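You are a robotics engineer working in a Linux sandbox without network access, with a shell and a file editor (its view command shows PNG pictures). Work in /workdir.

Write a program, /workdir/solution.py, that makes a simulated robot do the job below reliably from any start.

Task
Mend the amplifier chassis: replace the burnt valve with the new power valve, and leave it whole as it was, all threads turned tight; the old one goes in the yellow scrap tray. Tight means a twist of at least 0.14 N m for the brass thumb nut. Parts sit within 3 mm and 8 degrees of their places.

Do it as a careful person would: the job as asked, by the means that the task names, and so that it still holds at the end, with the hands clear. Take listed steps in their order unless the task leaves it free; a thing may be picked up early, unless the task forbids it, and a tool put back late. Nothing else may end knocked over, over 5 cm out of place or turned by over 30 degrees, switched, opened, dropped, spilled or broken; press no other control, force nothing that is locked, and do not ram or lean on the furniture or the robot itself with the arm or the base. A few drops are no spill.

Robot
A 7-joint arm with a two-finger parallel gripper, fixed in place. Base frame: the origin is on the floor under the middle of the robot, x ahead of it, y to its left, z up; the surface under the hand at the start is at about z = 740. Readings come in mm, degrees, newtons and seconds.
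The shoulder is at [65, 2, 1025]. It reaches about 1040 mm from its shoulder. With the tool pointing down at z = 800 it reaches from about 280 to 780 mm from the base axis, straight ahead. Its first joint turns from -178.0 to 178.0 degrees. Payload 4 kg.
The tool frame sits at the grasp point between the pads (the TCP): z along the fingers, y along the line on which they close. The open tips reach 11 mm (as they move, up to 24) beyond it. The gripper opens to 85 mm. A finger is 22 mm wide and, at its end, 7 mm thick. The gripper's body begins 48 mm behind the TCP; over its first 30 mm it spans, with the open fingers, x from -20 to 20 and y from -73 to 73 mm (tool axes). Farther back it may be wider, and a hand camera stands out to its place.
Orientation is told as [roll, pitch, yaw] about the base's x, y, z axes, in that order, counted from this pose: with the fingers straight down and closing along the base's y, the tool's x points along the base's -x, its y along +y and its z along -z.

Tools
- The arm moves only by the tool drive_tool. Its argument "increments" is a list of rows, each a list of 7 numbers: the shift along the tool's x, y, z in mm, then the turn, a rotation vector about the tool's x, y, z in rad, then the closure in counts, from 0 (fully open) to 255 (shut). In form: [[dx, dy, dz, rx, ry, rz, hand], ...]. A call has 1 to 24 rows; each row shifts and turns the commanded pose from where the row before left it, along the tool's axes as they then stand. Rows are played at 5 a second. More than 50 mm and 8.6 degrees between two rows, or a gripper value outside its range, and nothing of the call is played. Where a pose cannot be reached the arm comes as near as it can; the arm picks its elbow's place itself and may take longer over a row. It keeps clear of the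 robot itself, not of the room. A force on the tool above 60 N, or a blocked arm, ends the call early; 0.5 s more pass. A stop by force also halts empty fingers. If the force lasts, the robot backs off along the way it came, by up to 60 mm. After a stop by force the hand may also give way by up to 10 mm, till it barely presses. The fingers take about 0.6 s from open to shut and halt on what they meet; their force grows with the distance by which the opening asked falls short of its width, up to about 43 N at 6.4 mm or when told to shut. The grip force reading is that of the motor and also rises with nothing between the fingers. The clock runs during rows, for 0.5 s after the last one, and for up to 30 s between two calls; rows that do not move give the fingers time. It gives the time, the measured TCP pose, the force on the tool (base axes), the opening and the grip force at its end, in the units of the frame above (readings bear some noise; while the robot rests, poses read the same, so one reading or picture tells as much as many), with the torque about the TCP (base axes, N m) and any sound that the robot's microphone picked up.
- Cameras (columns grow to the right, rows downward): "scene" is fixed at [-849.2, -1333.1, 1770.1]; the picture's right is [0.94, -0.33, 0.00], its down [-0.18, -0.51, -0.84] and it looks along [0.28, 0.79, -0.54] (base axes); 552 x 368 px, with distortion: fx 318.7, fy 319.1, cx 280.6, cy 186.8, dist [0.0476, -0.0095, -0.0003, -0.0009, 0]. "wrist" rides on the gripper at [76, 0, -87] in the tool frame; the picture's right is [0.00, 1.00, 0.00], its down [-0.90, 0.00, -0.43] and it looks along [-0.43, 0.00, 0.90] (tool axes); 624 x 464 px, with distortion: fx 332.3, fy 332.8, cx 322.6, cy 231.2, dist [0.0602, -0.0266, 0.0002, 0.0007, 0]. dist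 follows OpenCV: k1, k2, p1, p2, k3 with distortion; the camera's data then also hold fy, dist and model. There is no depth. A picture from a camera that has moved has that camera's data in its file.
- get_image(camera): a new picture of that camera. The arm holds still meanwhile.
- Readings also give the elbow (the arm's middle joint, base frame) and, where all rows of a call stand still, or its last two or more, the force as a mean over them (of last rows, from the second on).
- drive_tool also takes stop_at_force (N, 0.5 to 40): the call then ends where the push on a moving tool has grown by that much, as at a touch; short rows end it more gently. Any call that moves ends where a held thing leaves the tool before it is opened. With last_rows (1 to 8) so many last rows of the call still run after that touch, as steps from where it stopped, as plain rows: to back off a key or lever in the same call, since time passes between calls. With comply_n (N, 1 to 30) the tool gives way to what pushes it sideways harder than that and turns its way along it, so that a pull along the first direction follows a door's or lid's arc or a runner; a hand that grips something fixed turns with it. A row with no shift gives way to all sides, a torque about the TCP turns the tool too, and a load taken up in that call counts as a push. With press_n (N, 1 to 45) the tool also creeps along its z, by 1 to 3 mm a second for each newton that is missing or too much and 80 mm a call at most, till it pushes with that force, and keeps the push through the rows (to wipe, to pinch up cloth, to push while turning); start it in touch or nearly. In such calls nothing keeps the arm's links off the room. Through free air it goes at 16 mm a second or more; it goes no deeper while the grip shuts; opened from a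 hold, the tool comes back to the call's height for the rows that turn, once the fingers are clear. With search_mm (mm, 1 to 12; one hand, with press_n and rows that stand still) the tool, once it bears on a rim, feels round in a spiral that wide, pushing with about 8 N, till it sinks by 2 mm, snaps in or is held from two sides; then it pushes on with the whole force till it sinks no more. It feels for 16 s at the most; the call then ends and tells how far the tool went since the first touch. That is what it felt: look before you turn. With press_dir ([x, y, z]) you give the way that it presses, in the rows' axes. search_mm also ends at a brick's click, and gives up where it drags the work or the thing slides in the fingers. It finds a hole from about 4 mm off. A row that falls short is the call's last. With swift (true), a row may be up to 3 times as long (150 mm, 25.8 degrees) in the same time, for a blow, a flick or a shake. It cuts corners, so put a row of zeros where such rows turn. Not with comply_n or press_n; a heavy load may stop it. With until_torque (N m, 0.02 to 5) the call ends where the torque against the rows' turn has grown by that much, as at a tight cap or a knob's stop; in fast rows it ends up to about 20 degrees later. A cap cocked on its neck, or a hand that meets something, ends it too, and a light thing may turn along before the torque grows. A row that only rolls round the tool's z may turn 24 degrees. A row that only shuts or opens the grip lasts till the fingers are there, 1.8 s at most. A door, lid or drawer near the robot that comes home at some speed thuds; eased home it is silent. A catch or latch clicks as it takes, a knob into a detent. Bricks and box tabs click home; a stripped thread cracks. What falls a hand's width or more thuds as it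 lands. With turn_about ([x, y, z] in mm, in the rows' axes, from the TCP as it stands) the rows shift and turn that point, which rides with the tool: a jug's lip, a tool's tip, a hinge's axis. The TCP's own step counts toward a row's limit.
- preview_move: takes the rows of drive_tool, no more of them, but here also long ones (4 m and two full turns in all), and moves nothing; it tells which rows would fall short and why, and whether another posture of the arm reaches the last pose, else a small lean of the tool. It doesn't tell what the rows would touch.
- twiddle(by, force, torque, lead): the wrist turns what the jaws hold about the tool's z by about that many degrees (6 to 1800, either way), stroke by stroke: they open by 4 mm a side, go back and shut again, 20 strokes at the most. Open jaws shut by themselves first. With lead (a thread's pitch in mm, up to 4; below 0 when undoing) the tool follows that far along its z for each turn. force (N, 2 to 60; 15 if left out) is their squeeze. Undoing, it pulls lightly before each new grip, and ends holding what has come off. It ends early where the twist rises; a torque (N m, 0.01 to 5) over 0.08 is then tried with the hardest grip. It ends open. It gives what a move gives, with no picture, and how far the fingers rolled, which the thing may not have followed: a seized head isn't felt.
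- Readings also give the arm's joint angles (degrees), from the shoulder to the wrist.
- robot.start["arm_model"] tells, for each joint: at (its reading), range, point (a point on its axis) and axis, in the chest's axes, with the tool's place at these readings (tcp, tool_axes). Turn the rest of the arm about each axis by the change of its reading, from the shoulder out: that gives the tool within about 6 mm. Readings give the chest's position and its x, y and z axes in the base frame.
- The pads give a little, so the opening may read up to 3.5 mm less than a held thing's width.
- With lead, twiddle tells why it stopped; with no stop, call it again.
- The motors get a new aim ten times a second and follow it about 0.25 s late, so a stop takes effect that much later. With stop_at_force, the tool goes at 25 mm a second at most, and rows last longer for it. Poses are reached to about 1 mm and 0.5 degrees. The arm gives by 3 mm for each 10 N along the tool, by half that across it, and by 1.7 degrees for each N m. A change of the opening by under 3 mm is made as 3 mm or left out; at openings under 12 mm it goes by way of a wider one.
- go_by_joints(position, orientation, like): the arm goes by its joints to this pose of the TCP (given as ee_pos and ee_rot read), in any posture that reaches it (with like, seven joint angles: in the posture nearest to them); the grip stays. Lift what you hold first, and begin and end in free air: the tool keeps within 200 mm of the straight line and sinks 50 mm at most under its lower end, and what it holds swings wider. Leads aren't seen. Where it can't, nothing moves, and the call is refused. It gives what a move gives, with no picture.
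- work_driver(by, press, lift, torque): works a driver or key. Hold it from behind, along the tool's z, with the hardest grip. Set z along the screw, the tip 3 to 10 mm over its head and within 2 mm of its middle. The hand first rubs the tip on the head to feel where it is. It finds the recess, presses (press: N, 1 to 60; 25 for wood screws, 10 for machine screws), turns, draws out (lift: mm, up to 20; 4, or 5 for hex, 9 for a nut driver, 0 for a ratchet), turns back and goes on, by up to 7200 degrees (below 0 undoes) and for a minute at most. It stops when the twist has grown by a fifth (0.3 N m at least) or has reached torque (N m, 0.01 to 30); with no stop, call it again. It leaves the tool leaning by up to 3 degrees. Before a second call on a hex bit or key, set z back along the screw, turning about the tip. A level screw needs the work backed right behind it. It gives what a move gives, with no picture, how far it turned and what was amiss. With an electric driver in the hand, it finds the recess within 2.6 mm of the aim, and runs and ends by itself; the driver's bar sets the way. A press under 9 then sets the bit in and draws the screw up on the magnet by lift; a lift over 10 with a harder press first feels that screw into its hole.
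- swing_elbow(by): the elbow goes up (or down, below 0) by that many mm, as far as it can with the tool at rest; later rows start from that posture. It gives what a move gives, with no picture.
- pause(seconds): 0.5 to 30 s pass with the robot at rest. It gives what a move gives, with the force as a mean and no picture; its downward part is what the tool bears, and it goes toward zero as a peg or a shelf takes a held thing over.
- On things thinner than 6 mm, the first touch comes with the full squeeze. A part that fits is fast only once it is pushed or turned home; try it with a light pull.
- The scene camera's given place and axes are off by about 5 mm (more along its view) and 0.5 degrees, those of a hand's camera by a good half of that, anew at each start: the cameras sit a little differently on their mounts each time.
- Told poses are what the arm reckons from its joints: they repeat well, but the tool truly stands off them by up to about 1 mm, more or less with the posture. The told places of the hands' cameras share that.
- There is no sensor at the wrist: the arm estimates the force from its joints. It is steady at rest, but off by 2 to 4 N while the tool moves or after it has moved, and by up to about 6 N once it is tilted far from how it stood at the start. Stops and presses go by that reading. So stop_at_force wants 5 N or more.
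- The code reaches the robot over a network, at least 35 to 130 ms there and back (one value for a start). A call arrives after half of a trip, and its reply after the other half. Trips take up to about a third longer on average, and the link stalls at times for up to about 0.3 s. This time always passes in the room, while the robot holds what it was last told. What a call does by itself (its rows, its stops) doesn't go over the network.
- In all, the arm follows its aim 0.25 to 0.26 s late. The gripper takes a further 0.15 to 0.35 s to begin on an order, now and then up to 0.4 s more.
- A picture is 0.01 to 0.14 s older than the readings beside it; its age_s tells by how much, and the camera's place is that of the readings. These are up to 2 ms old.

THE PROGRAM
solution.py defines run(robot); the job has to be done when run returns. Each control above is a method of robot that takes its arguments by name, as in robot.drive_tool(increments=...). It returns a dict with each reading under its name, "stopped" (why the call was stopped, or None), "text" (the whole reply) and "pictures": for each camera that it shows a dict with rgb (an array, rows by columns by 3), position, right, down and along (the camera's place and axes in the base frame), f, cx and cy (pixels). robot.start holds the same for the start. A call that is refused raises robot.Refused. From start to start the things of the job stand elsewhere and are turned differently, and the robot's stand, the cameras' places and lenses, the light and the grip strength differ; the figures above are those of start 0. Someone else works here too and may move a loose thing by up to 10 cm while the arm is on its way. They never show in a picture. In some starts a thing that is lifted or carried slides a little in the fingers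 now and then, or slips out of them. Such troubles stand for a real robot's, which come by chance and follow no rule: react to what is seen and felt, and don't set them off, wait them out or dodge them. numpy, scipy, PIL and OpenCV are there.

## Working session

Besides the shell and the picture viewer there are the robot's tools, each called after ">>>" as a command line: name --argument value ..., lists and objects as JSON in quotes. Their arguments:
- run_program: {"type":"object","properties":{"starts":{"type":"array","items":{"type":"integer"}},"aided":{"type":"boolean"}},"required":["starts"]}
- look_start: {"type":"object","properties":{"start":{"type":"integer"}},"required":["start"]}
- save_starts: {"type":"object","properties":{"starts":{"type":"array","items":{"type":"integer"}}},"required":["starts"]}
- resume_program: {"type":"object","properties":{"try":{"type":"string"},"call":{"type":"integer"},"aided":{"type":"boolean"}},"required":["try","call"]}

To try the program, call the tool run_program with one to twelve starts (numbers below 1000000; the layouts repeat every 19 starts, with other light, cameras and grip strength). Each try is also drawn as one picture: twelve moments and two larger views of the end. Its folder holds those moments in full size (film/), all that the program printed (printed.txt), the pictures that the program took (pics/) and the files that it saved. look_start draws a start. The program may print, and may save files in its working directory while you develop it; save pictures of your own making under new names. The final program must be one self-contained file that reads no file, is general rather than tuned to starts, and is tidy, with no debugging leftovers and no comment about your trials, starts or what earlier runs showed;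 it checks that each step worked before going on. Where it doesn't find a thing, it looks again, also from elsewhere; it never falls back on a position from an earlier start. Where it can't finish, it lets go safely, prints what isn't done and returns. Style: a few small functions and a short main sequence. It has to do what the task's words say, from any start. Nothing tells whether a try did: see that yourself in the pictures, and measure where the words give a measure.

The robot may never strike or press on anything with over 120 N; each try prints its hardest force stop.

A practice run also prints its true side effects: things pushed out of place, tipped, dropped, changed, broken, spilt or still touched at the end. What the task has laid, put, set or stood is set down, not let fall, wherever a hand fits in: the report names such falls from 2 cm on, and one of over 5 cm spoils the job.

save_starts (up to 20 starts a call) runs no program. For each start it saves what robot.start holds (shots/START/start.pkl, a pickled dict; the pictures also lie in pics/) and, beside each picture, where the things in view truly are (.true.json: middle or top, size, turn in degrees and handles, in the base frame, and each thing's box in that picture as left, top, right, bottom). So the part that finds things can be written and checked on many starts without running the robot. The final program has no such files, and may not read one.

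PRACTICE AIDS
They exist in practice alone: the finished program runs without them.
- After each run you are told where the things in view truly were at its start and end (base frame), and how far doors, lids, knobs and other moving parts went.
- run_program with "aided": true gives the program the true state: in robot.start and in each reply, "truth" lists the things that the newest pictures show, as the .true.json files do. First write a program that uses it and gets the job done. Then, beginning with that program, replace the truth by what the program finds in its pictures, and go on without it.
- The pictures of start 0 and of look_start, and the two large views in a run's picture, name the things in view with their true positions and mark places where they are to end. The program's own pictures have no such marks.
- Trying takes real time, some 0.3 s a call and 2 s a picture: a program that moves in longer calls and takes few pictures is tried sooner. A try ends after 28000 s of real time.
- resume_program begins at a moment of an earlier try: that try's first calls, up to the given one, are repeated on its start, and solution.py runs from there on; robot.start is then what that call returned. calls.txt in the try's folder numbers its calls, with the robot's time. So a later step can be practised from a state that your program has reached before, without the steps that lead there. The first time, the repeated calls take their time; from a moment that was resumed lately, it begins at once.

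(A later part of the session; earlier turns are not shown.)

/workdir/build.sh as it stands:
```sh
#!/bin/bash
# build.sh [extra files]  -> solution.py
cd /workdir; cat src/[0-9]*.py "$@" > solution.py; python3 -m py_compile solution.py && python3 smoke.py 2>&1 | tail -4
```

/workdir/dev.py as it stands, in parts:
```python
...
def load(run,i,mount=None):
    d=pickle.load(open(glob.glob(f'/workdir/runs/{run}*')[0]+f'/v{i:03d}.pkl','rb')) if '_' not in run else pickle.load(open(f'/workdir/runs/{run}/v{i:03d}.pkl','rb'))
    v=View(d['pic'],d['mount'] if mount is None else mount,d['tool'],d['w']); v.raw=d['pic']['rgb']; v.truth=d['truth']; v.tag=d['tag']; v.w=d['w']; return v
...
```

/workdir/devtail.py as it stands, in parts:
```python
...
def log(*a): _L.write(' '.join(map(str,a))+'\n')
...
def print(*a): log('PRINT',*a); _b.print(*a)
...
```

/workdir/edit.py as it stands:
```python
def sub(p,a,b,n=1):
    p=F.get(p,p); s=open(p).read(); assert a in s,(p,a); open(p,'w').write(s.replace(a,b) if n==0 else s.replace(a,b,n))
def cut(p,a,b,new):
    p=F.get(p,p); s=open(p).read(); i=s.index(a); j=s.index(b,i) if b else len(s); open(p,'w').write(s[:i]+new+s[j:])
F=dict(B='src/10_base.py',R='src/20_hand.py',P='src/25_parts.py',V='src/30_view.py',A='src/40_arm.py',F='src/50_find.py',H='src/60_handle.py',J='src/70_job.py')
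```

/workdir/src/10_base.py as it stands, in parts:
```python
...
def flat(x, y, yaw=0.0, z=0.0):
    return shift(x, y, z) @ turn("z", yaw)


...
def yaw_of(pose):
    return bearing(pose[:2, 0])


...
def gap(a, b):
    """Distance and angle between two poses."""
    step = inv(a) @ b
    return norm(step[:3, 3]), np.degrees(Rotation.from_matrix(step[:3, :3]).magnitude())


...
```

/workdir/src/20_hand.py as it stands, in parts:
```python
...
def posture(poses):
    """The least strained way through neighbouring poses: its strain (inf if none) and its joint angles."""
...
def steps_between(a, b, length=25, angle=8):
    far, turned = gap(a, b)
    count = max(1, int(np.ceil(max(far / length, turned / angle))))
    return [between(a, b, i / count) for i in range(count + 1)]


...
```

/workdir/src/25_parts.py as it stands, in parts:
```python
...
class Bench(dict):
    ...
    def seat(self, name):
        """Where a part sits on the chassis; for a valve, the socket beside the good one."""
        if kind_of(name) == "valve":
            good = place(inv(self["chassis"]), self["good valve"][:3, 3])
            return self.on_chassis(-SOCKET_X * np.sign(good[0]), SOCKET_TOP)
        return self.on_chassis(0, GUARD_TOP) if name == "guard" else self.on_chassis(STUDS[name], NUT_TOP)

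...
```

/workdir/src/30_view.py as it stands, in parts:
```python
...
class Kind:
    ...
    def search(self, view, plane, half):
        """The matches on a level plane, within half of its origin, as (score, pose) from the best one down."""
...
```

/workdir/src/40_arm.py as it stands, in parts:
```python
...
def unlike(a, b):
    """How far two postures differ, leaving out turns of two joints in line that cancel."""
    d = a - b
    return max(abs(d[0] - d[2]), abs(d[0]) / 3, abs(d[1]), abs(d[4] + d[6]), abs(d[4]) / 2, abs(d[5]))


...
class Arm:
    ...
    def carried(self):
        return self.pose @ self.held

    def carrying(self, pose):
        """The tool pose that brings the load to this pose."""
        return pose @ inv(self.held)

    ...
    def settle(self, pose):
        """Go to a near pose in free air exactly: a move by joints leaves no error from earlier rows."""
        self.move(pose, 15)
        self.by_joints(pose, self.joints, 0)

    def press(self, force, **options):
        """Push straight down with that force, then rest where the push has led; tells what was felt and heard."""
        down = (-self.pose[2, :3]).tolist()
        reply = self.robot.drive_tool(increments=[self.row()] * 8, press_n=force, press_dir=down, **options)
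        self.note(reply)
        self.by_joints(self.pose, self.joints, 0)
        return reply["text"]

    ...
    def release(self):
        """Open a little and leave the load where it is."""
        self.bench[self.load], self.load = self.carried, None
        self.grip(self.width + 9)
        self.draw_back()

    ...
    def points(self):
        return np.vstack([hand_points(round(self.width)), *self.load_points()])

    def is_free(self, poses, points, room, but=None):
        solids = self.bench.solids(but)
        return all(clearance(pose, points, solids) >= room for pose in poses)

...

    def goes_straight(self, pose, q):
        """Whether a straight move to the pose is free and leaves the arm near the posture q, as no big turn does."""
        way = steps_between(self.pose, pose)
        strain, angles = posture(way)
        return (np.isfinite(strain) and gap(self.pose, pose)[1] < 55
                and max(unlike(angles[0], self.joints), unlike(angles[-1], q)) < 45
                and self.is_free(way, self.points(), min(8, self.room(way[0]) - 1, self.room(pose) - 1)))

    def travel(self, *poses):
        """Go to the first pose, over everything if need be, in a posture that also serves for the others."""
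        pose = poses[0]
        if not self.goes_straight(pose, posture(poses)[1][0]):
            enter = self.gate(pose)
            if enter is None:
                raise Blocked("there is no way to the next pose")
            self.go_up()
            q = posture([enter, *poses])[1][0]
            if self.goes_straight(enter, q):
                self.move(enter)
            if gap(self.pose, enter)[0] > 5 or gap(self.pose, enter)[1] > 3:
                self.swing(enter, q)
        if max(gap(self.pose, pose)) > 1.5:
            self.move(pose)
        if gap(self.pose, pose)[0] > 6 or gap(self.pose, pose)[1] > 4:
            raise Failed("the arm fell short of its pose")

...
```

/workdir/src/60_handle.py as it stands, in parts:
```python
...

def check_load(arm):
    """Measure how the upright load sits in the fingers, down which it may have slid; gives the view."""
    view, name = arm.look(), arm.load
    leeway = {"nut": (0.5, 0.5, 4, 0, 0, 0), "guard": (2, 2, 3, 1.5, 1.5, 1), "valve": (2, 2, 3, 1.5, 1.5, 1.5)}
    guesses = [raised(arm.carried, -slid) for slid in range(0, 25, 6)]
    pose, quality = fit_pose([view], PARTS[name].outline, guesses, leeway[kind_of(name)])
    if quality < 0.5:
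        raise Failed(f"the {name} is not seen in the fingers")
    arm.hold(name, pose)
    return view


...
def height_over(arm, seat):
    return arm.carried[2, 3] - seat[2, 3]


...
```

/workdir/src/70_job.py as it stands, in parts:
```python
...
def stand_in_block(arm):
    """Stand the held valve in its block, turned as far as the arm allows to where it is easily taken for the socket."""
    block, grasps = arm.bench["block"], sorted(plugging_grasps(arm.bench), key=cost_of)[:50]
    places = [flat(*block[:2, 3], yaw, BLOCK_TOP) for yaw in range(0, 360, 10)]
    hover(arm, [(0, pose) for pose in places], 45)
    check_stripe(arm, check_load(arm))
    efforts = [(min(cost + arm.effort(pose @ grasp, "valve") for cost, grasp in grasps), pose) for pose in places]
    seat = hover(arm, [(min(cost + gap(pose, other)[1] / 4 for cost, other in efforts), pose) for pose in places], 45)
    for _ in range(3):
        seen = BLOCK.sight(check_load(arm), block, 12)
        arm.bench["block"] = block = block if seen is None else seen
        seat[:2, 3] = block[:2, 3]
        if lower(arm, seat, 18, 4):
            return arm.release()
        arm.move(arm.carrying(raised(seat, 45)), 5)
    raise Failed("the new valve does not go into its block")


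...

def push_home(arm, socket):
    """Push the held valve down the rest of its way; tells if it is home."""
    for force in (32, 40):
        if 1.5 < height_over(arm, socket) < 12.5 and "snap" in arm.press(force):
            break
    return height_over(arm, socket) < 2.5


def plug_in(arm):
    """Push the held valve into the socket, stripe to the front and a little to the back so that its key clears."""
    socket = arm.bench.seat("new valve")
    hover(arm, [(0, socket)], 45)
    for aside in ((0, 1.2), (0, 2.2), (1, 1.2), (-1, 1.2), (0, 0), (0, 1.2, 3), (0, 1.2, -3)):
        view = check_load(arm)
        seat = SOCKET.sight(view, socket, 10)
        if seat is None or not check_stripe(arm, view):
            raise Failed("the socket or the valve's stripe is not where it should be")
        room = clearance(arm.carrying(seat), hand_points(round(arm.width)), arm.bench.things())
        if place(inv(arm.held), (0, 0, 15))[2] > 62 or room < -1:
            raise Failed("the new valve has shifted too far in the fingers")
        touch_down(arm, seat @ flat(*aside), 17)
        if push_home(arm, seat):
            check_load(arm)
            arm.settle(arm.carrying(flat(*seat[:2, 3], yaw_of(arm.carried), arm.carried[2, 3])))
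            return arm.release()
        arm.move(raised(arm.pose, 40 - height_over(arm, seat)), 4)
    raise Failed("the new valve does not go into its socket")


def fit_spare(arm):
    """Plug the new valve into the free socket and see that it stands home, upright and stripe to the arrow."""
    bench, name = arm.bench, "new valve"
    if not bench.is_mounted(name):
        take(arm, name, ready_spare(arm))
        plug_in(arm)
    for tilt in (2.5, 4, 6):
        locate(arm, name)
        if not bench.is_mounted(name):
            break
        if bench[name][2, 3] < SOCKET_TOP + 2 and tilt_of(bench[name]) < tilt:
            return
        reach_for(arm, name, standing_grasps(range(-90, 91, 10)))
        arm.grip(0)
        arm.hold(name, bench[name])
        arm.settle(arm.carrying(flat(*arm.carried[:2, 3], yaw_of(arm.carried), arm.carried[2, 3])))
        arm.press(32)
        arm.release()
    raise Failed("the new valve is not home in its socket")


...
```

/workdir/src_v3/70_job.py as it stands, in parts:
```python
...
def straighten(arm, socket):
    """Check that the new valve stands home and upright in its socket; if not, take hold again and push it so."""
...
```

```bash
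cd /workdir; for r in runs/02[5-8]_*; do echo == $r; grep -E "touch_down<plug_in|press<push_home" $r/log.txt | grep -v by_joints | sed -E 's/stopped in row.*//; s/q \[.*\]//' | cut -c1-170; done
```

```text
== runs/025_start164
    t520 W750 move<touch_down<plug_in [302.6, 429.9, 882.0] [-0.8, -20.5, 25.3] F [0.1, 0.3, -0.5] Tz 0.31 w 27.6  
    t522 W755 press<push_home<plug_in [302.9, 430.3, 872.4] [-0.4, -21.0, 24.6] F [-4.2, -8.1, 31.1] Tz 0.12 w 27.3  heard: snap
== runs/025_start165
== runs/025_start166
    t667 W905 move<touch_down<plug_in [476.9, -219.6, 884.9] [0.3, -20.5, -21.8] F [0.0, -0.6, 2.2] Tz 0.16 w 27.6  
    t669 W910 press<push_home<plug_in [477.5, -220.0, 872.7] [0.5, -21.1, -22.1] F [-4.4, 3.1, 32.0] Tz 0.1 w 27.6  heard: snap
== runs/025_start167
    t520 W700 move<touch_down<plug_in [623.6, 214.7, 875.7] [0.8, -34.4, 45.0] F [1.6, -2.4, 0.4] Tz 0.16 w 27.9  
    t522 W704 press<push_home<plug_in [623.3, 214.6, 867.2] [0.6, -34.9, 45.1] F [-8.6, -4.9, 31.8] Tz 0.03 w 27.9  heard: snap
== runs/025_start168
    t642 W914 move<touch_down<plug_in [513.7, -439.9, 874.5] [0.1, -34.7, -6.5] F [1.4, 0.3, -0.3] Tz -0.09 w 28.1  
    t644 W919 press<push_home<plug_in [513.7, -439.8, 866.5] [-0.2, -35.0, -6.2] F [-5.8, 6.9, 31.7] Tz 0.01 w 28.1  heard: snap
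== runs/025_start169
    t541 W746 move<touch_down<plug_in [398.1, 386.3, 882.8] [-0.2, -20.8, 27.6] F [-0.1, -0.1, 2.0] Tz 0.16 w 27.3  
    t543 W750 press<push_home<plug_in [398.8, 387.3, 872.6] [-0.2, -21.4, 27.1] F [-5.4, -9.3, 31.6] Tz 0.32 w 27.3  heard: snap
== runs/025_start170
    t648 W835 move<touch_down<plug_in [361.8, -482.2, 885.1] [-0.3, -25.4, -43.4] F [-0.4, -0.3, 0.3] Tz 0.2 w 27.7  
    t650 W839 press<push_home<plug_in [362.4, -483.1, 876.0] [-0.2, -26.6, -43.9] F [-4.6, 6.3, 31.2] Tz 0.07 w 27.3  heard: snap
== runs/025_start171
    t514 W679 move<touch_down<plug_in [387.2, -97.3, 890.8] [0.9, -21.6, -54.2] F [-1.5, 1.0, 0.9] Tz 0.12 w 27.1  
    t517 W683 press<push_home<plug_in [388.2, -97.4, 880.1] [0.5, -22.0, -54.0] F [-5.8, -3.6, 30.4] Tz 0.43 w 27.6  heard: snap
== runs/025_start172
== runs/025_start173
    t475 W650 move<touch_down<plug_in [277.9, -270.3, 891.8] [-0.5, -21.0, -86.8] F [0.4, -1.8, 1.3] Tz -0.05 w 27.5  
    t477 W654 press<push_home<plug_in [278.7, -271.1, 880.8] [-0.5, -21.3, -86.4] F [-5.6, -0.9, 31.2] Tz 0.27 w 27.5  heard: snap
== runs/025_start174
== runs/025_start175
    t453 W567 move<touch_down<plug_in [443.0, -478.7, 890.5] [-0.8, -21.0, -109.1] F [3.6, 0.3, 1.5] Tz -0.08 w 27.5  
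    t456 W571 press<push_home<plug_in [443.7, -480.4, 879.4] [-0.4, -21.7, -109.0] F [-2.3, 6.6, 28.7] Tz 0.14 w 27.5  heard: snap
== runs/026_start176
    t622 W952 move<touch_down<plug_in [576.3, -168.1, 890.9] [-0.5, -21.5, 23.7] F [0.9, -0.6, 2.5] Tz 0.26 w 27.2  
    t624 W956 press<push_home<plug_in [577.9, -167.8, 880.4] [-0.7, -21.8, 24.3] F [-4.8, 2.1, 30.4] Tz 0.41 w 27.2  heard: snap
== runs/026_start177
== runs/026_start178
    t622 W941 move<touch_down<plug_in [278.4, -528.3, 875.8] [0.4, -35.9, -20.6] F [2.9, -2.4, 2.6] Tz 0.37 w 28.1  
    t624 W946 press<push_home<plug_in [278.9, -528.7, 866.8] [0.1, -36.1, -20.3] F [-0.5, 6.2, 30.7] Tz 0.38 w 28.1  heard: snap
== runs/026_start179
    t582 W988 move<touch_down<plug_in [533.5, 339.9, 875.3] [0.6, -34.3, 82.4] F [-1.0, 0.9, -0.1] Tz -0.08 w 27.8  
    t584 W993 press<push_home<plug_in [532.7, 339.7, 866.8] [-0.7, -35.0, 83.3] F [-12.9, -7.1, 26.8] Tz -0.89 w 27.8  heard: snap
== runs/026_start180
    t615 W953 move<touch_down<plug_in [398.6, 346.8, 891.7] [-0.1, -20.0, 42.5] F [0.3, 1.0, -0.3] Tz -0.01 w 27.5  
    t617 W957 press<push_home<plug_in [400.1, 349.1, 880.9] [-0.5, -20.9, 43.1] F [-4.1, -3.7, 31.0] Tz 0.03 w 27.5  heard: snap
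== runs/026_start181
    t484 W804 move<touch_down<plug_in [577.4, 147.0, 875.6] [0.0, -34.1, 97.6] F [-0.9, -0.8, 1.9] Tz 0.16 w 28.1  
    t486 W808 press<push_home<plug_in [577.7, 146.5, 866.1] [0.1, -34.7, 97.9] F [-8.5, -5.3, 31.8] Tz 0.49 w 28.1  heard: snap
== runs/026_start182
    t600 W1006 move<touch_down<plug_in [514.8, 337.2, 876.4] [-0.1, -34.9, 62.8] F [1.3, -0.5, 0.9] Tz 0.15 w 28.0  
    t602 W1010 press<push_home<plug_in [514.4, 337.3, 866.2] [-0.3, -35.5, 63.1] F [-3.2, -2.8, 31.3] Tz -0.01 w 28.0  heard: snap
== runs/026_start183
== runs/026_start184
    t676 W1009 move<touch_down<plug_in [342.5, -467.4, 873.6] [-1.0, -45.8, -52.0] F [0.5, -0.7, -0.5] Tz 0.01 w 28.0  
    t678 W1013 press<push_home<plug_in [342.1, -468.1, 864.2] [-0.2, -47.0, -52.5] F [-3.9, 9.0, 31.3] Tz 0.15 w 28.0  heard: snap
== runs/026_start185
    t491 W785 move<touch_down<plug_in [477.2, -220.7, 887.1] [0.8, -20.6, -20.6] F [-1.5, -1.9, 1.2] Tz 0.17 w 27.7  
    t493 W789 press<push_home<plug_in [480.3, -222.3, 877.2] [0.6, -22.2, -20.7] F [-6.1, 2.2, 29.6] Tz -0.12 w 27.7  
== runs/026_start186
    t626 W967 move<touch_down<plug_in [622.4, 213.6, 877.8] [0.0, -44.5, 46.8] F [-0.8, -0.2, 2.7] Tz 0.39 w 28.2  
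    t628 W971 press<push_home<plug_in [622.4, 213.8, 865.5] [-0.2, -45.4, 47.0] F [-9.3, -4.5, 30.3] Tz 0.28 w 28.2  heard: snap
== runs/026_start187
    t737 W1092 move<touch_down<plug_in [514.8, -439.2, 874.8] [-0.3, -35.1, -6.5] F [-0.3, -0.1, 2.4] Tz 0.47 w 28.0  
    t739 W1095 press<push_home<plug_in [514.6, -439.3, 866.2] [-0.5, -35.5, -6.3] F [-5.8, 6.5, 31.2] Tz 0.41 w 28.0  heard: snap
== runs/027_start188
    t526 W771 move<touch_down<plug_in [401.0, 387.6, 882.5] [0.5, -21.1, 26.1] F [-0.5, -1.3, -0.1] Tz 0.03 w 27.3  
    t528 W775 press<push_home<plug_in [401.8, 387.7, 871.8] [0.5, -21.7, 25.7] F [-5.9, -8.6, 31.4] Tz 0.07 w 27.3  heard: snap
== runs/027_start189
    t578 W850 move<touch_down<plug_in [362.1, -484.1, 885.2] [-0.3, -25.8, -46.1] F [-5.2, 0.0, 2.3] Tz 0.2 w 27.2  
    t580 W856 press<push_home<plug_in [362.6, -484.9, 876.5] [-0.2, -26.4, -46.6] F [-8.5, 8.9, 31.5] Tz -0.01 w 27.2  heard: snap
== runs/027_start190
    t406 W611 move<touch_down<plug_in [387.1, -97.6, 890.8] [0.1, -21.4, -54.9] F [1.6, -0.6, 2.1] Tz 0.07 w 27.4  
    t408 W614 press<push_home<plug_in [387.9, -97.7, 880.2] [0.1, -21.5, -54.5] F [-1.5, 0.5, 21.9] Tz 0.27 w 27.8  heard: snap
== runs/027_start191
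    t549 W778 move<touch_down<plug_in [271.4, 452.4, 889.5] [-0.2, -21.2, 55.8] F [0.3, 0.6, 0.4] Tz 0.08 w 27.2  
    t552 W781 press<push_home<plug_in [271.6, 453.4, 879.6] [-0.4, -21.9, 56.3] F [0.7, -5.9, 32.3] Tz 0.51 w 27.2  heard: snap
== runs/027_start192
    t435 W649 move<touch_down<plug_in [277.9, -270.5, 891.5] [-0.4, -20.8, -87.2] F [-0.3, 1.1, 1.1] Tz -0.11 w 27.6  
    t437 W652 press<push_home<plug_in [278.8, -270.5, 880.7] [-0.4, -21.5, -86.8] F [-6.9, 3.1, 33.3] Tz 0.28 w 27.6  heard: snap
== runs/027_start193
    t558 W798 move<touch_down<plug_in [263.8, -506.1, 887.4] [0.7, -20.6, -58.9] F [0.8, 1.4, 2.4] Tz 0.01 w 27.6  
    t560 W801 press<push_home<plug_in [265.3, -509.0, 877.4] [0.8, -21.8, -59.4] F [-0.9, 4.5, 24.0] Tz -0.36 w 27.6  heard: snap
== runs/027_start194
    t427 W684 move<touch_down<plug_in [441.5, -479.8, 882.9] [1.7, -20.8, -98.5] F [0.9, 2.2, 0.8] Tz 0.03 w 27.5  
    t429 W688 press<push_home<plug_in [442.6, -480.3, 872.4] [1.3, -21.4, -98.9] F [-7.7, 7.5, 30.8] Tz -0.08 w 27.5  heard: snap
== runs/027_start195
    t549 W819 move<touch_down<plug_in [577.4, -168.4, 883.0] [-0.3, -21.0, 32.0] F [-1.0, -0.1, 1.1] Tz 0.11 w 27.5  
    t551 W823 press<push_home<plug_in [577.8, -168.0, 872.2] [-0.3, -21.3, 32.0] F [-9.8, 2.8, 31.8] Tz 0.11 w 27.5  heard: snap
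== runs/027_start196
    t507 W784 move<touch_down<plug_in [153.3, 490.4, 891.6] [-0.4, -21.2, 27.3] F [1.3, 2.2, 1.6] Tz -0.11 w 27.5  
    t509 W787 press<push_home<plug_in [154.1, 491.0, 880.8] [-0.4, -21.7, 27.6] F [0.9, -6.1, 27.3] Tz 0.24 w 27.5  heard: snap
== runs/027_start200
    t404 W607 move<touch_down<plug_in [576.5, 147.8, 876.4] [0.2, -34.2, 96.7] F [-1.0, 1.0, 1.1] Tz -0.04 w 28.1  
    t406 W612 press<push_home<plug_in [576.6, 147.4, 867.3] [0.1, -34.7, 96.9] F [-6.3, -3.2, 31.5] Tz -0.04 w 28.1  heard: snap
== runs/027_start202
    t699 W934 move<touch_down<plug_in [305.7, 431.9, 892.4] [0.0, -15.1, 6.4] F [2.3, 0.7, 3.4] Tz 0.1 w 27.4  
    t701 W938 press<push_home<plug_in [305.8, 432.7, 881.4] [-0.3, -16.1, 6.6] F [-1.0, -8.2, 31.2] Tz 0.32 w 27.4  
== runs/027_start203
    t553 W795 move<touch_down<plug_in [347.4, -473.5, 889.9] [-0.1, -25.1, -68.3] F [-3.4, -0.9, 0.4] Tz 0.28 w 26.6  
    t555 W798 press<push_home<plug_in [348.0, -474.4, 879.1] [-0.2, -25.9, -68.5] F [-7.0, 8.1, 31.2] Tz 0.12 w 27.4  heard: snap
== runs/028_start202
    t536 W742 move<touch_down<plug_in [306.0, 431.5, 887.5] [-0.2, -19.9, 27.0] F [2.0, -0.8, 3.8] Tz 0.14 w 27.8  
    t542 W754 move<touch_down<plug_in [304.4, 430.8, 887.4] [-0.4, -21.2, 26.5] F [3.7, -0.6, 3.4] Tz 0.27 w 27.8  
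    t548 W767 move<touch_down<plug_in [302.7, 429.6, 886.9] [-0.2, -22.0, 26.5] F [0.2, 0.5, 1.6] Tz 0.13 w 27.8  
    t550 W773 press<push_home<plug_in [303.6, 429.9, 872.4] [-0.1, -22.4, 26.0] F [-0.3, -3.6, 30.3] Tz -0.15 w 27.8  heard: snap
== runs/028_start205
    t470 W769 move<touch_down<plug_in [625.4, 217.6, 876.7] [-0.7, -33.9, 46.3] F [-0.2, 0.0, 0.6] Tz -0.04 w 28.1  
    t472 W773 press<push_home<plug_in [625.1, 216.9, 866.8] [-0.8, -34.6, 46.5] F [-9.6, -4.1, 31.5] Tz 0.22 w 28.1  heard: snap
== runs/028_start207
    t685 W982 move<touch_down<plug_in [397.7, 386.7, 882.9] [-1.3, -21.4, 29.3] F [1.2, -0.5, 1.0] Tz 0.25 w 27.7  stops so far: 1, the hardest at 60 N | 
    t687 W987 press<push_home<plug_in [398.8, 387.6, 872.3] [-0.9, -22.2, 28.3] F [-2.2, -6.6, 30.5] Tz 0.06 w 27.4  heard: snap | stops so far: 1, the hardest at 60 N
== runs/028_start208
    t677 W1063 move<touch_down<plug_in [364.3, -484.9, 887.1] [0.2, -20.9, -46.8] F [-1.7, 0.3, 0.1] Tz 0.17 w 27.2  
    t679 W1068 press<push_home<plug_in [364.4, -485.7, 873.1] [0.2, -21.7, -46.9] F [-5.3, 8.4, 29.8] Tz 0.03 w 27.2  heard: snap
== runs/028_start210
    t536 W883 move<touch_down<plug_in [270.3, 452.5, 890.6] [0.6, -21.0, 54.1] F [0.2, 2.4, 4.4] Tz 0.01 w 27.6  
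    t539 W888 press<push_home<plug_in [271.5, 454.8, 879.8] [0.3, -22.0, 54.2] F [0.6, -3.8, 28.9] Tz 0.23 w 27.6  heard: snap
== runs/028_start212
    t636 W955 move<touch_down<plug_in [263.8, -506.6, 887.2] [-0.3, -20.7, -61.2] F [-0.4, -0.4, -0.1] Tz -0.02 w 27.4  
    t638 W960 press<push_home<plug_in [264.2, -507.5, 876.3] [-0.1, -21.5, -61.4] F [-2.5, 7.4, 31.3] Tz 0.15 w 27.4  heard: snap
== runs/028_start214
    t655 W997 move<touch_down<plug_in [576.4, -168.1, 883.6] [-0.4, -21.3, 32.1] F [2.3, 1.5, 2.0] Tz 0.25 w 27.6  
    t657 W1002 press<push_home<plug_in [577.2, -167.8, 872.8] [-0.3, -21.9, 31.8] F [-6.6, 2.3, 31.8] Tz 0.22 w 27.6  heard: snap
== runs/028_start222
    t720 W1113 move<touch_down<plug_in [339.4, -470.2, 877.2] [0.4, -46.1, -52.0] F [1.0, -1.5, 1.4] Tz 0.07 w 27.6  
    t722 W1117 press<push_home<plug_in [340.8, -472.3, 875.0] [0.8, -48.0, -51.5] F [0.1, 1.0, 31.2] Tz 0.35 w 27.6  
    t725 W1123 press<push_home<plug_in [345.0, -477.0, 871.3] [1.5, -50.6, -51.5] F [1.8, 0.1, 37.9] Tz 0.27 w 27.6  
    t880 W1331 move<touch_down<plug_in [338.2, -469.2, 874.5] [0.3, -46.9, -48.2] F [1.5, -0.6, 0.5] Tz 0.14 w 28.1  
    t882 W1336 press<push_home<plug_in [338.3, -469.4, 864.3] [0.5, -48.1, -48.1] F [-2.2, 10.3, 32.7] Tz 0.08 w 28.1  heard: snap
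== runs/028_start223
    t515 W847 move<touch_down<plug_in [477.2, -220.0, 883.7] [1.0, -20.8, -22.0] F [0.3, -0.5, -4.3] Tz 0.36 w 27.6  
    t518 W852 press<push_home<plug_in [477.7, -220.7, 876.5] [1.2, -21.7, -22.6] F [-5.7, 5.9, 32.4] Tz -0.05 w 27.6  heard: snap
== runs/028_start224
    t466 W761 move<touch_down<plug_in [623.8, 216.5, 876.7] [0.4, -34.3, 46.3] F [-0.3, 0.7, 1.7] Tz 0.03 w 28.0  
    t468 W766 press<push_home<plug_in [623.7, 216.2, 866.4] [0.1, -34.9, 46.5] F [-9.9, -4.8, 31.6] Tz 0.29 w 28.0  heard: snap
== runs/028_start226
    t528 W763 move<touch_down<plug_in [403.3, 388.5, 883.2] [-0.5, -20.0, 28.4] F [2.6, 0.8, 2.2] Tz 0.1 w 27.7  
    t530 W769 press<push_home<plug_in [403.9, 389.4, 872.5] [-0.4, -20.5, 28.1] F [-4.3, -6.7, 32.6] Tz 0.01 w 27.1  heard: snap
== runs/028_start227
    t566 W791 move<touch_down<plug_in [362.6, -484.2, 888.2] [0.5, -25.6, -43.5] F [-1.2, 2.9, 3.9] Tz -0.08 w 27.3  
    t568 W795 press<push_home<plug_in [365.1, -486.8, 882.6] [0.5, -26.7, -44.1] F [-1.3, 6.2, 27.9] Tz -0.41 w 27.3  
    t571 W802 press<push_home<plug_in [367.9, -490.5, 879.1] [0.5, -28.6, -44.2] F [-2.6, 9.5, 38.3] Tz -0.34 w 27.5  
    t712 W972 move<touch_down<plug_in [361.1, -484.4, 874.8] [-0.4, -35.1, -32.1] F [1.1, 2.8, 2.7] Tz -0.21 w 28.1  
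    t714 W977 press<push_home<plug_in [361.3, -484.0, 866.4] [-0.5, -35.7, -31.8] F [-2.1, 7.8, 31.2] Tz -0.18 w 28.1  heard: snap
```

```bash
cd /workdir; cat > t96.py <<'EOF'
import re,glob,pickle,numpy as np
from scipy.spatial.transform import Rotation
def pose(line):
    m=re.findall(r'\[([-\d., ]+)\]',line); p=eval(m[0]); r=eval(m[1])
    T=np.eye(4); T[:3,3]=p; T[:3,:3]=Rotation.from_euler('xyz',r,degrees=True).as_matrix()@np.diag([-1,1,-1]); return T
for d in sorted(glob.glob('runs/02[2-8]_*')):
    try: L=open(d+'/log.txt').read().split('\n')
    except: continue
    for i,l in enumerate(L):
        if 'move<touch_down<plug_in' in l:
            nx=[x for x in L[i:] if '[look' in x]
            if not nx: continue
            n=int(re.search(r'look (\d+)',nx[0]).group(1)); v=pickle.load(open(f'{d}/v{n:03d}.pkl','rb'))
            if v.get('held') is None: continue
            out=[]
            for x in L[i:]:
                if '[look' in x: break
                if 'touch_down' in x or ' press<push' in x:
                    c=pose(x)@v['held']; out.append('%.1f%s tilt %.1f'%(c[2,3]-810,' snap' if 'snap' in x else '',np.degrees(np.arccos(c[2,2]))))
            print(d[5:],'lean %.0f'%np.degrees(np.arccos(-v['held'][2,2])),out)
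EOF
python3 t96.py
```

```text
023_start152 lean 21 ['7.7 tilt 0.1', '-3.0 snap tilt 0.6']
023_start153 lean 21 ['8.9 tilt 0.2', '-1.5 snap tilt 1.0']
023_start154 lean 22 ['5.9 tilt 0.1', '-2.7 snap tilt 0.4']
023_start155 lean 21 ['6.4 tilt 0.1', '-2.8 snap tilt 1.0']
023_start156 lean 36 ['9.0 tilt 0.0', '-1.4 snap tilt 0.8']
023_start157 lean 21 ['8.9 tilt 0.1', '-1.5 snap tilt 0.2']
023_start159 lean 35 ['8.5 tilt 0.3', '-1.7 snap tilt 0.4']
023_start160 lean 35 ['6.7 tilt 0.1', '-1.4 snap tilt 0.4']
023_start161 lean 16 ['8.5 tilt 0.2', '-2.2 snap tilt 0.5']
023_start162 lean 34 ['17.3 tilt 0.3']
023_start162 lean 34 ['18.6 tilt 0.5']
023_start162 lean 34 ['17.9 tilt 0.5']
023_start162 lean 33 ['19.0 tilt 0.9']
023_start162 lean 34 ['17.7 tilt 0.3']
023_start162 lean 34 ['19.0 tilt 0.7']
023_start162 lean 34 ['16.5 tilt 0.4']
023_start162 lean 34 ['6.9 tilt 0.2', '-0.6 snap tilt 0.3']
023_start163 lean 36 ['6.8 tilt 0.1', '-2.0 snap tilt 0.8']
025_start164 lean 20 ['6.1 tilt 0.3', '-3.4 snap tilt 0.8']
025_start166 lean 20 ['8.9 tilt 0.1', '-3.3 snap tilt 0.7']
025_start167 lean 34 ['7.4 tilt 0.4', '-1.0 snap tilt 0.8']
025_start168 lean 35 ['6.3 tilt 0.2', '-1.7 snap tilt 0.6']
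025_start169 lean 21 ['8.2 tilt 0.2', '-2.0 snap tilt 0.6']
025_start170 lean 26 ['6.6 tilt 0.2', '-2.3 snap tilt 1.1']
025_start171 lean 22 ['8.8 tilt 0.1', '-1.9 snap tilt 0.5']
025_start173 lean 21 ['8.8 tilt 0.1', '-2.2 snap tilt 0.2']
025_start175 lean 21 ['9.0 tilt 0.1', '-2.0 snap tilt 0.9']
026_start176 lean 22 ['8.0 tilt 0.2', '-2.5 snap tilt 0.5']
026_start178 lean 36 ['7.8 tilt 0.1', '-1.1 snap tilt 0.2']
026_start179 lean 34 ['6.4 tilt 0.3', '-2.0 snap tilt 1.1']
026_start180 lean 20 ['8.4 tilt 0.1', '-2.3 snap tilt 1.0']
026_start181 lean 34 ['7.9 tilt 0.1', '-1.5 snap tilt 0.6']
026_start182 lean 35 ['7.9 tilt 0.2', '-2.3 snap tilt 0.8']
026_start184 lean 46 ['8.0 tilt 0.1', '-1.2 snap tilt 1.2']
026_start185 lean 21 ['9.1 tilt 0.3', '-0.6 tilt 1.4']
026_start186 lean 44 ['10.5 tilt 0.6', '-1.6 snap tilt 1.4']
026_start187 lean 35 ['6.7 tilt 0.3', '-1.9 snap tilt 0.7']
027_start188 lean 21 ['7.6 tilt 0.1', '-3.0 snap tilt 0.7']
027_start189 lean 26 ['5.6 tilt 0.2', '-3.0 snap tilt 0.8']
027_start190 lean 21 ['8.6 tilt 0.2', '-2.0 snap tilt 0.2']
027_start191 lean 21 ['6.2 tilt 0.1', '-3.6 snap tilt 0.6']
027_start192 lean 21 ['9.2 tilt 0.2', '-1.5 snap tilt 0.5']
027_start193 lean 21 ['9.7 tilt 0.2', '-0.1 snap tilt 1.2']
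027_start194 lean 21 ['8.1 tilt 0.2', '-2.4 snap tilt 0.9']
027_start195 lean 21 ['9.6 tilt 0.2', '-1.2 snap tilt 0.1']
027_start196 lean 21 ['7.8 tilt 0.1', '-3.0 snap tilt 0.4']
027_start200 lean 34 ['8.0 tilt 0.2', '-1.0 snap tilt 0.3']
027_start202 lean 15 ['9.9 tilt 0.1', '-1.0 tilt 1.1']
027_start203 lean 25 ['8.6 tilt 0.2', '-2.1 snap tilt 0.8']
028_start202 lean 20 ['15.0 tilt 0.2']
028_start202 lean 21 ['13.8 tilt 0.0']
028_start202 lean 22 ['12.2 tilt 0.2', '-2.3 snap tilt 0.3']
028_start205 lean 34 ['8.6 tilt 0.2', '-1.2 snap tilt 0.9']
028_start207 lean 21 ['6.8 tilt 0.3', '-3.7 snap tilt 1.0']
028_start208 lean 21 ['12.1 tilt 0.2', '-1.8 snap tilt 0.6']
028_start210 lean 21 ['8.8 tilt 0.3', '-1.8 snap tilt 1.3']
028_start212 lean 21 ['7.1 tilt 0.2', '-3.7 snap tilt 1.0']
028_start214 lean 22 ['8.9 tilt 0.3', '-1.8 snap tilt 0.4']
028_start222 lean 46 ['10.2 tilt 0.4', '8.4 tilt 2.3', '5.4 tilt 5.0']
028_start222 lean 47 ['8.2 tilt 0.3', '-1.8 snap tilt 1.5']
028_start223 lean 21 ['4.4 tilt 0.1', '-2.7 snap tilt 1.0']
028_start224 lean 34 ['9.6 tilt 0.2', '-0.6 snap tilt 0.8']
028_start226 lean 20 ['9.9 tilt 0.2', '-0.8 snap tilt 0.6']
028_start227 lean 26 ['9.8 tilt 0.1', '4.4 tilt 1.1', '1.2 tilt 3.0']
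028_start227 lean 35 ['6.6 tilt 0.1', '-1.7 snap tilt 0.7']
```

```bash
cd /workdir; cp -r src src_029pre; cat > e1.py <<'EOF'
from edit import *
cut('A','    def goes_straight(self, pose, q):','    def travel(self','''    def goes_straight(self, pose, q):
        """Whether a straight move to the pose is free and leaves the arm near the posture q, as no big turn does."""
        strain, angles = posture(steps_between(self.pose, pose))
        room = min(8, self.room(self.pose) - 1, self.room(pose) - 1)
        return (np.isfinite(strain) and room > 2 and gap(self.pose, pose)[1] < 55
                and max(unlike(angles[0], self.joints), unlike(angles[-1], q)) < 45
                and self.is_free(steps_between(self.pose, pose, 2 * room, room), self.points(), room))

''')
cut('J','def push_home(arm, socket):','def plug_in(arm):','''def straighten(arm, over):
    """Bring the held valve upright over a pose, at the height and with the turn that it has."""
    arm.settle(arm.carrying(flat(*over[:2, 3], yaw_of(arm.carried), arm.carried[2, 3])))


def push_home(arm, socket):
    """Push the held valve down the rest of its way, setting it straight after each push; tells if it is home."""
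    for force in (32, 32, 40):
        if 1.5 < height_over(arm, socket) < 12.5:
            heard = arm.press(force)
            check_load(arm)
            straighten(arm, socket)
            if "snap" in heard:
                return True
    return height_over(arm, socket) < 2


''')
sub('J','''            check_load(arm)
            arm.settle(arm.carrying(flat(*seat[:2, 3], yaw_of(arm.carried), arm.carried[2, 3])))
            return arm.release()
''','''            return arm.release()
''')
sub('J','''        arm.settle(arm.carrying(flat(*arm.carried[:2, 3], yaw_of(arm.carried), arm.carried[2, 3])))
''','''        straighten(arm, arm.carried)
''')
EOF
python3 e1.py; ./build.sh devtail.py; cat mock.py | head -120
```

```text
Trouble: the arm fell short of its pose.
smoke ok
"""planning check without the simulator: mock.py LAYOUT[,stripe[,flip]] ..."""
import sys,time,json
from dev import *
exec(compile(''.join(open(f).read() for f in sorted(glob.glob('/workdir/src/[0-9]*.py'))),'solution.py','exec'))
W={}; OUT=[]
AX={1:-177,3:-5,6:120,8:-57,13:-1,16:5,17:-38}
def world(i,stripe=0,flipdome=0):
    t=things(i); b=true_board(i)
    if 'amplifier board' in t: c,y=t['amplifier board'][0]; b=flat(*c[:2],y)
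    if i==6: b=flat(*place(flat(437,469,-47),(-200,-122,0))[:2],-47)
    b=raised(b,MAT); W.clear(); W['board']=b; W['block']=b@BLOCK_ON_BOARD
    c,y=t['red valve guard'][0]; W['chassis']=ch=flat(*c[:2],y,PLATE)
    c,y=t['yellow scrap tray inside'][0]; W['tray']=flat(*c[:2],y,770)
    c,y=t['spare'][0]
    W['new valve']=flat(*W['block'][:2,3],y,BLOCK_TOP) if c[2]>780 else flat(*c[:2],AX.get(i,y+85+190*flipdome),765.1)@LYING@turn('z',stripe)
    W['guard']=ch@shift(z=GUARD_TOP-PLATE); W['burnt valve']=ch@shift(28,0,5); W['good valve']=ch@shift(-28,0,5)
    for n,x in STUDS.items(): W[n]=ch@shift(x,0,NUT_TOP-PLATE)
class Robot:
    class Refused(Exception): pass
    def __init__(s,i):
        st=pickle.load(open(f'shots/{i}/start.pkl','rb')); s.start=st; s.cmd=tool_of(st['ee_pos'],st['ee_rot']); s.w=85.3; s.q=np.array(st['joint angles']); s.t=0; s.n=0; s.shut=21
    def reply(s,stopped=None,**k):
        s.n+=1
        return dict(ee_pos=s.cmd[:3,3].tolist(),ee_rot=Rotation.from_matrix((s.cmd@DOWN)[:3,:3]).as_euler('xyz',degrees=True),gripper_width=s.w,stopped=stopped,text='snap',**{'joint angles':s.q,'fingers rolled':10},**k)
    def drive_tool(s,increments,stop_at_force=None,**o):
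        assert len(increments)<=24; json.dumps([increments,o])
        for r in increments:
            assert norm(r[:3])<=50 and (np.degrees(norm(r[3:6]))<=8.6 or (norm(r[:5])<1e-9 and np.degrees(abs(r[5]))<=24)) and 0<=r[6]<=255,r
            new=s.cmd@twist(np.r_[r[:3],np.degrees(r[3:6])])
            qs=joint_angles([new],np.arange(-60,61,10))[:,0]; ok=np.all((qs>JOINT_LOW)&(qs<JOINT_HIGH),axis=1)
            if not ok.any(): print('   SHORT',new[:3,3],sys._getframe(2).f_code.co_name,sys._getframe(3).f_code.co_name); return s.reply('fell short')
            d=np.where(ok,np.abs(np.nan_to_num(qs)-s.q).max(1),1e9)
            if d.min()>60: print('   JUMP',s.q,qs[d.argmin()],sys._getframe(2).f_code.co_name,sys._getframe(3).f_code.co_name)
            s.q=qs[d.argmin()]; s.cmd=new; s.t+=.2
            s.w=85.3*(1-r[6]/255) if r[6]<255 else s.shut
        s.t+=.5
        if stop_at_force==7 and ARM.load:
            s.cmd=raised(s.cmd,5 if sys._getframe(2).f_code.co_name=='put_down' else 3); return s.reply('touch')
        return s.reply()
    def go_by_joints(s,position,orientation,like):
        json.dumps([position,orientation,like])
        if mast_room(np.linspace(s.q,like,12)).min()<-20: print('   REFUSED',s.q.round(),np.round(like)); raise s.Refused('mast')
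        s.cmd=tool_of(position,orientation); s.t+=np.abs(s.q-like).max()/20+.5; s.q=np.array(like); return s.reply()
    def twiddle(s,by,**o):
        json.dumps([by,o]); s.t+=25; s.w=21 if by<0 else 31
        return s.reply('it has come off' if by<0 else 'the torque')
class V:
    def __init__(s,arm): s.camera=arm.pose@CAMERA
Arm.look=lambda self,past_load=False:V(self)
_hold,_rel,_reach,_lift=Arm.hold,Arm.release,reach_for,lift
HELD=[None]; DROP={}
def hold(self,name,pose):
    if self.load is None: HELD[0]=inv(self.pose)@(W[name] if 'valve' in name else pose)
    _hold(self,name,pose)
def settled(n,p):
    """how a part that is let go comes to rest"""
    k=kind_of(n)
    if k=='valve' and (is_upright(p) or p[2,3]>800): return p
    if k=='valve':
        a=bearing(p[:2,2]); c=place(p,(0,0,31)); q=flat(*c[:2],a,765.1+4*(norm(c[:2]-W['tray'][:2,3])<50))@LYING; roll=bearing((inv(q)@p)[:2,0]); return q@turn('z',roll)
    if k=='nut':
        t=tilt_of(p); t=0 if t<36 else 47 if t<62 else 90 if t<142 else 180
        return ARM.bench.rest(n,shift(*place(p,(0,0,-6.5)))@turn('z',bearing(p[:2,2]) if t%180 else yaw_of(p))@turn('y',t)@shift(z=6.5),lowest(n,p)+5) if not ARM.bench.is_mounted(n) else p
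    if ARM.bench.is_mounted(n): return p
    t=tilt_of(p); q=flat(*place(p,(0,0,-8.5))[:2],yaw_of(p),800)
    roll=90*np.sign(p[2,1]) if abs(p[2,1])>.85 else 0 if t<90 else 180
    q=shift(*(unit(p[:2,0])*84*(1-norm(p[:2,0]))*np.sign(p[2,0])))@q
    return ARM.bench.rest(n,q@turn('x',roll)@shift(z=8.5),755)
def rel(self):
    n=self.load; pose=self.pose@HELD[0]; tool=self.pose
    p=place(inv(W['board']),self.carried[:3,3]); OUT.append(f'put {n.split()[0]}({p[0]:.0f},{p[1]:.0f})t{180-tilt_of(tool):.0f}'+(f' askew{askew(n,pose):.0f}' if askew(n,pose)>8 and not is_upright(pose)|('valve' not in n) or 'valve' not in n and askew(n,pose)>8 else ''))
    _rel(self); W[n]=settled(n,pose)
def reach_for(arm,name,grasps):
    _reach(arm,name,grasps); g=inv(arm.bench[name])@arm.pose
    arm.robot.shut=np.ptp(place(inv(g),POINTS[kind_of(name)])[:,1])-1.5
    if 'valve' in name or askew(name,arm.bench[name])>5: OUT.append(f'take {name.split()[0]} lean{180-tilt_of(g):.0f} tilt{180-tilt_of(arm.pose):.0f} z{place(g,(0,0,15))[2]:.0f}')
def lift(arm):
    _lift(arm); n=arm.load
    if n in DROP and DROP[n][0]==0:
        W[n]=DROP.pop(n)[1]; arm.load=None; arm.bench[n]=W[n]; OUT.append('DROP '+n); raise Failed('dropped')
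    if n in DROP: DROP[n][0]-=1
Arm.hold,Arm.release=hold,rel
def find(arm,kind,guess):
    arm.view_of(guess[:3,3],kind.distance); return W[kind.name]
def find_lying(arm,name):
    p=W[name]; arm.view_of((p@inv(USUAL[kind_of(name)]))[:3,3],PARTS[name].distance)
    if askew(name,p)>5: arm.view_of(p[:3,3],PARTS[name].distance,30)
    if 'valve' in name: return flat(*place(p,(0,0,31))[:2],bearing(p[:2,2]),place(p,(0,0,31))[2])@LYING
    return p
def sight(view,name,pose):
    if name=='new valve' and is_upright(pose) and not is_upright(W[name]): raise Failed('x')
    return pose
def with_stripe(view,valve):
    v=ARM.pose@HELD[0] if ARM.load else W['new valve']
    return valve@turn('z',bearing((inv(valve)@v)[:2,0])) if abs(wrap(bearing(place(inv(v),view.camera[:3,3]))+90))<38 else None
Kind.search=lambda self,view,guess,half:iter([(1,guess)])
Kind.sight=lambda self,view,guess,half:guess
def fit_pose(views,outline,guesses,*a):
    if sys._getframe(1).f_code.co_name=='find_in_socket': n=sys._getframe(1).f_locals['name']; return W[n],1.*is_upright(W[n])
    if sys._getframe(1).f_code.co_name=='find_in_block': return guesses[0],1.*is_upright(W['new valve'])
    return guesses[0],1
def survey(arm):
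    b=arm.bench; arm.view_of(W['board'][:3,3],560)
    for n in ('board','chassis'): b[n]=W[n]
    b['guard']=W['guard']; find(arm,CHASSIS,b['chassis'])
    near=min(map(b.seat,STUDS),key=lambda p:norm(p[:2,3]))
    for side,height in ((60,140),(60,55),(-60,55),(-120,110)): arm.travel(shift(*near[:3,3])@shift(z=height)@hand(outward(near)+side))
    b.update(W); b['new valve']=b['block']
_fs=find_stripe
def find_stripe(arm,valve):
    p=_fs(arm,valve); e=wrap(yaw_of(p)-yaw_of(W['new valve']))
    if abs(e)>1: OUT.append(f'GUESS{e:.0f}')
    return p
def tell_valves_apart(arm): arm.view_of(arm.bench.on_chassis(0,GUARD_TOP)[:3,3],200)
_init=Arm.__init__
def init(self,*a):
    global ARM
    _init(self,*a); ARM=self
Arm.__init__=init
if __name__=='__main__':
```

```bash
cd /workdir; export OMP_NUM_THREADS=1; (timeout 560 python3 mock.py 0 1 2 3 4 5 6 7 8 9 > m1.txt 2>&1 &  timeout 560 python3 mock.py 10 11 12 13 14 15 16 17 18 > m2.txt 2>&1; wait); cat m1.txt m2.txt | cut -c1-420
```

```text
The amplifier is mended.
0 sim 641 calls 213 cpu 27 put left(-280,110)t0 | put right(80,-30)t0 | put guard(40,90)t0 | take burnt lean45 tilt45 z52 | put burnt(250,-75)t45 | take new lean20 tilt20 z58 | put new(-106,-57)t20 | put guard(-130,-42)t0
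The amplifier is mended.
1 sim 645 calls 230 cpu 26 take new lean55 tilt39 z62 | put new(205,60)t55 | put left(-280,10)t0 | put right(-220,10)t0 | put guard(-200,-110)t0 | take burnt lean45 tilt45 z52 | put burnt(247,-71)t25 askew22 | take new lean15 tilt15 z58 | put new(14,-58)t15 | put guard(-13,-51)t0
The amplifier is mended.
2 sim 630 calls 210 cpu 27 put left(-280,110)t0 | put right(100,-30)t0 | put guard(60,90)t0 | take burnt lean45 tilt45 z52 | put burnt(249,-80)t45 | take new lean20 tilt20 z58 | put new(-82,-45)t20 | put guard(-108,-35)t0
The amplifier is mended.
3 sim 715 calls 252 cpu 34 take new lean104 tilt18 z45 | put new(-226,94)t14 | take new lean45 tilt47 z45 | put new(205,60)t45 | put left(-260,-30)t0 | put right(-240,50)t0 | put guard(-180,-110)t0 | take burnt lean45 tilt45 z48 | put burnt(249,-70)t45 | take new lean15 tilt15 z58 | put new(1,-13)t15 | put guard(-27,-13)t0
The amplifier is mended.
4 sim 659 calls 214 cpu 28 put left(-219,-50)t0 | put right(281,110)t0 | put guard(-20,-90)t0 | take burnt lean45 tilt45 z48 | put burnt(195,-79)t45 | take new lean20 tilt20 z50 | put new(-15,32)t20 | put guard(-43,30)t0
The amplifier is mended.
5 sim 632 calls 232 cpu 32 take new lean55 tilt39 z50 | put new(205,60)t55 | put left(-280,-30)t0 | put right(-280,50)t0 | put guard(-220,30)t0 | take burnt lean45 tilt45 z48 | put burnt(249,-73)t45 | take new lean20 tilt20 z58 | put new(16,-4)t20 | put guard(-4,-23)t0
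The amplifier is mended.
6 sim 693 calls 239 cpu 35 take new lean55 tilt39 z44 | put new(205,60)t55 | put left(-240,-30)t0 | put right(281,90)t0 | put guard(-0,110)t0 | take burnt lean45 tilt45 z52 | put burnt(189,-27)t45 | take new lean20 tilt20 z58 | put new(-6,-66)t20 | put guard(-34,-69)t0
The amplifier is mended.
7 sim 603 calls 210 cpu 26 put left(-280,-30)t0 | put right(100,-50)t0 | put guard(40,-110)t0 | take burnt lean45 tilt45 z48 | put burnt(249,-71)t45 | take new lean35 tilt35 z46 | put new(-44,-8)t35 | put guard(-69,-20)t0
The amplifier is mended.
8 sim 665 calls 243 cpu 36 take new lean104 tilt18 z63 | put new(56,-76)t14 | take new lean45 tilt47 z45 | put new(205,60)t45 | put left(-280,-50)t0 | put right(100,-30)t0 | put guard(60,-110)t0 | take burnt lean45 tilt45 z48 | put burnt(249,-81)t45 | take new lean35 tilt35 z46 | put new(-40,-14)t35 | put guard(-63,-29)t0
The amplifier is mended.
9 sim 713 calls 251 cpu 52 take new lean104 tilt12 z45 | put new(106,74)t14 | take new lean55 tilt37 z44 | put new(205,60)t55 | put left(-280,-50)t0 | put right(120,10)t0 | put guard(-180,90)t0 | take burnt lean45 tilt45 z52 | put burnt(249,-70)t45 | take new lean15 tilt15 z58 | put new(-35,-60)t15 | put guard(-62,-68)t0
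The amplifier is mended.
10 sim 613 calls 205 cpu 31 put left(-260,70)t0 | put right(-260,-30)t0 | put guard(80,-50)t0 | take burnt lean45 tilt45 z48 | put burnt(250,-69)t45 | take new lean35 tilt35 z46 | put new(-28,10)t35 | put guard(-44,-13)t0
The amplifier is mended.
11 sim 702 calls 248 cpu 35 take new lean92 tilt13 z44 | put new(56,-56)t2 | take new lean45 tilt47 z45 | put new(205,60)t45 | put left(-260,-30)t0 | put right(100,-30)t0 | put guard(40,-90)t0 | take burnt lean45 tilt45 z48 | put burnt(249,-81)t45 | take new lean35 tilt35 z46 | put new(-39,16)t35 | put guard(-65,6)t0
The amplifier is mended.
12 sim 685 calls 246 cpu 37 take new lean92 tilt0 z44 | put new(140,98)t2 | take new lean45 tilt47 z33 | put new(205,60)t45 | put left(-260,-50)t0 | put right(121,10)t0 | put guard(-200,-110)t0 | take burnt lean45 tilt45 z52 | put burnt(250,-75)t45 | take new lean20 tilt20 z50 | put new(-46,-9)t20 | put guard(-73,-7)t0
The amplifier is mended.
13 sim 722 calls 254 cpu 38 take new lean92 tilt26 z56 | put new(60,-22)t2 | take new lean45 tilt47 z45 | put new(205,60)t45 | put left(-280,111)t0 | put right(120,10)t0 | put guard(80,-50)t0 | take burnt lean45 tilt45 z52 | put burnt(249,-80)t45 | take new lean35 tilt35 z58 | put new(-116,-46)t35 | put guard(-143,-42)t0
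The amplifier is mended.
14 sim 701 calls 254 cpu 39 take new lean104 tilt18 z57 | put new(-192,90)t14 | take new lean45 tilt47 z45 | put new(205,60)t45 | put left(-240,-10)t0 | put right(-260,50)t0 | put guard(-200,-90)t0 | take burnt lean45 tilt45 z52 | put burnt(249,-70)t45 | take new lean20 tilt20 z50 | put new(12,-16)t20 | put guard(-16,-12)t0
The amplifier is mended.
15 sim 688 calls 233 cpu 29 take new lean55 tilt39 z44 | put new(205,60)t55 | put left(101,-50)t0 | put right(101,70)t0 | put guard(40,-30)t0 | take burnt lean45 tilt45 z48 | put burnt(195,-69)t45 | take new lean35 tilt35 z46 | put new(-88,-2)t35 | put guard(-107,-22)t0
The amplifier is mended.
16 sim 683 calls 250 cpu 36 take new lean92 tilt26 z44 | put new(104,-56)t2 | take new lean55 tilt37 z44 | put new(205,60)t55 | put left(80,-30)t0 | put right(100,30)t0 | put guard(40,-110)t0 | take burnt lean45 tilt45 z48 | put burnt(249,-81)t45 | take new lean20 tilt20 z58 | put new(-69,-19)t20 | put guard(-90,-38)t0
The amplifier is mended.
17 sim 680 calls 244 cpu 40 take new lean80 tilt18 z61 | put new(96,44)t10 | take new lean55 tilt37 z44 | put new(205,60)t55 | put left(-259,-70)t0 | put right(80,-30)t0 | put guard(-100,-110)t0 | take burnt lean45 tilt45 z52 | put burnt(249,-80)t45 | take new lean20 tilt20 z50 | put new(-68,16)t20 | put guard(-96,16)t0
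   JUMP [-115.86   62.47  -73.1    95.23  -88.77  -47.34  -51.61] [ -80.59   40.98   -0.     90.18  -31.86   20.97 -132.29] travel view_of
The amplifier is mended.
18 sim 680 calls 235 cpu 29 take new lean45 tilt47 z45 | put new(205,60)t45 | put left(-260,-30)t0 | put right(100,-50)t0 | put guard(-0,-110)t0 | take burnt lean45 tilt45 z48 | put burnt(249,-81)t45 | take new lean35 tilt35 z46 | put new(-14,12)t35 | put guard(-40,4)t0
```

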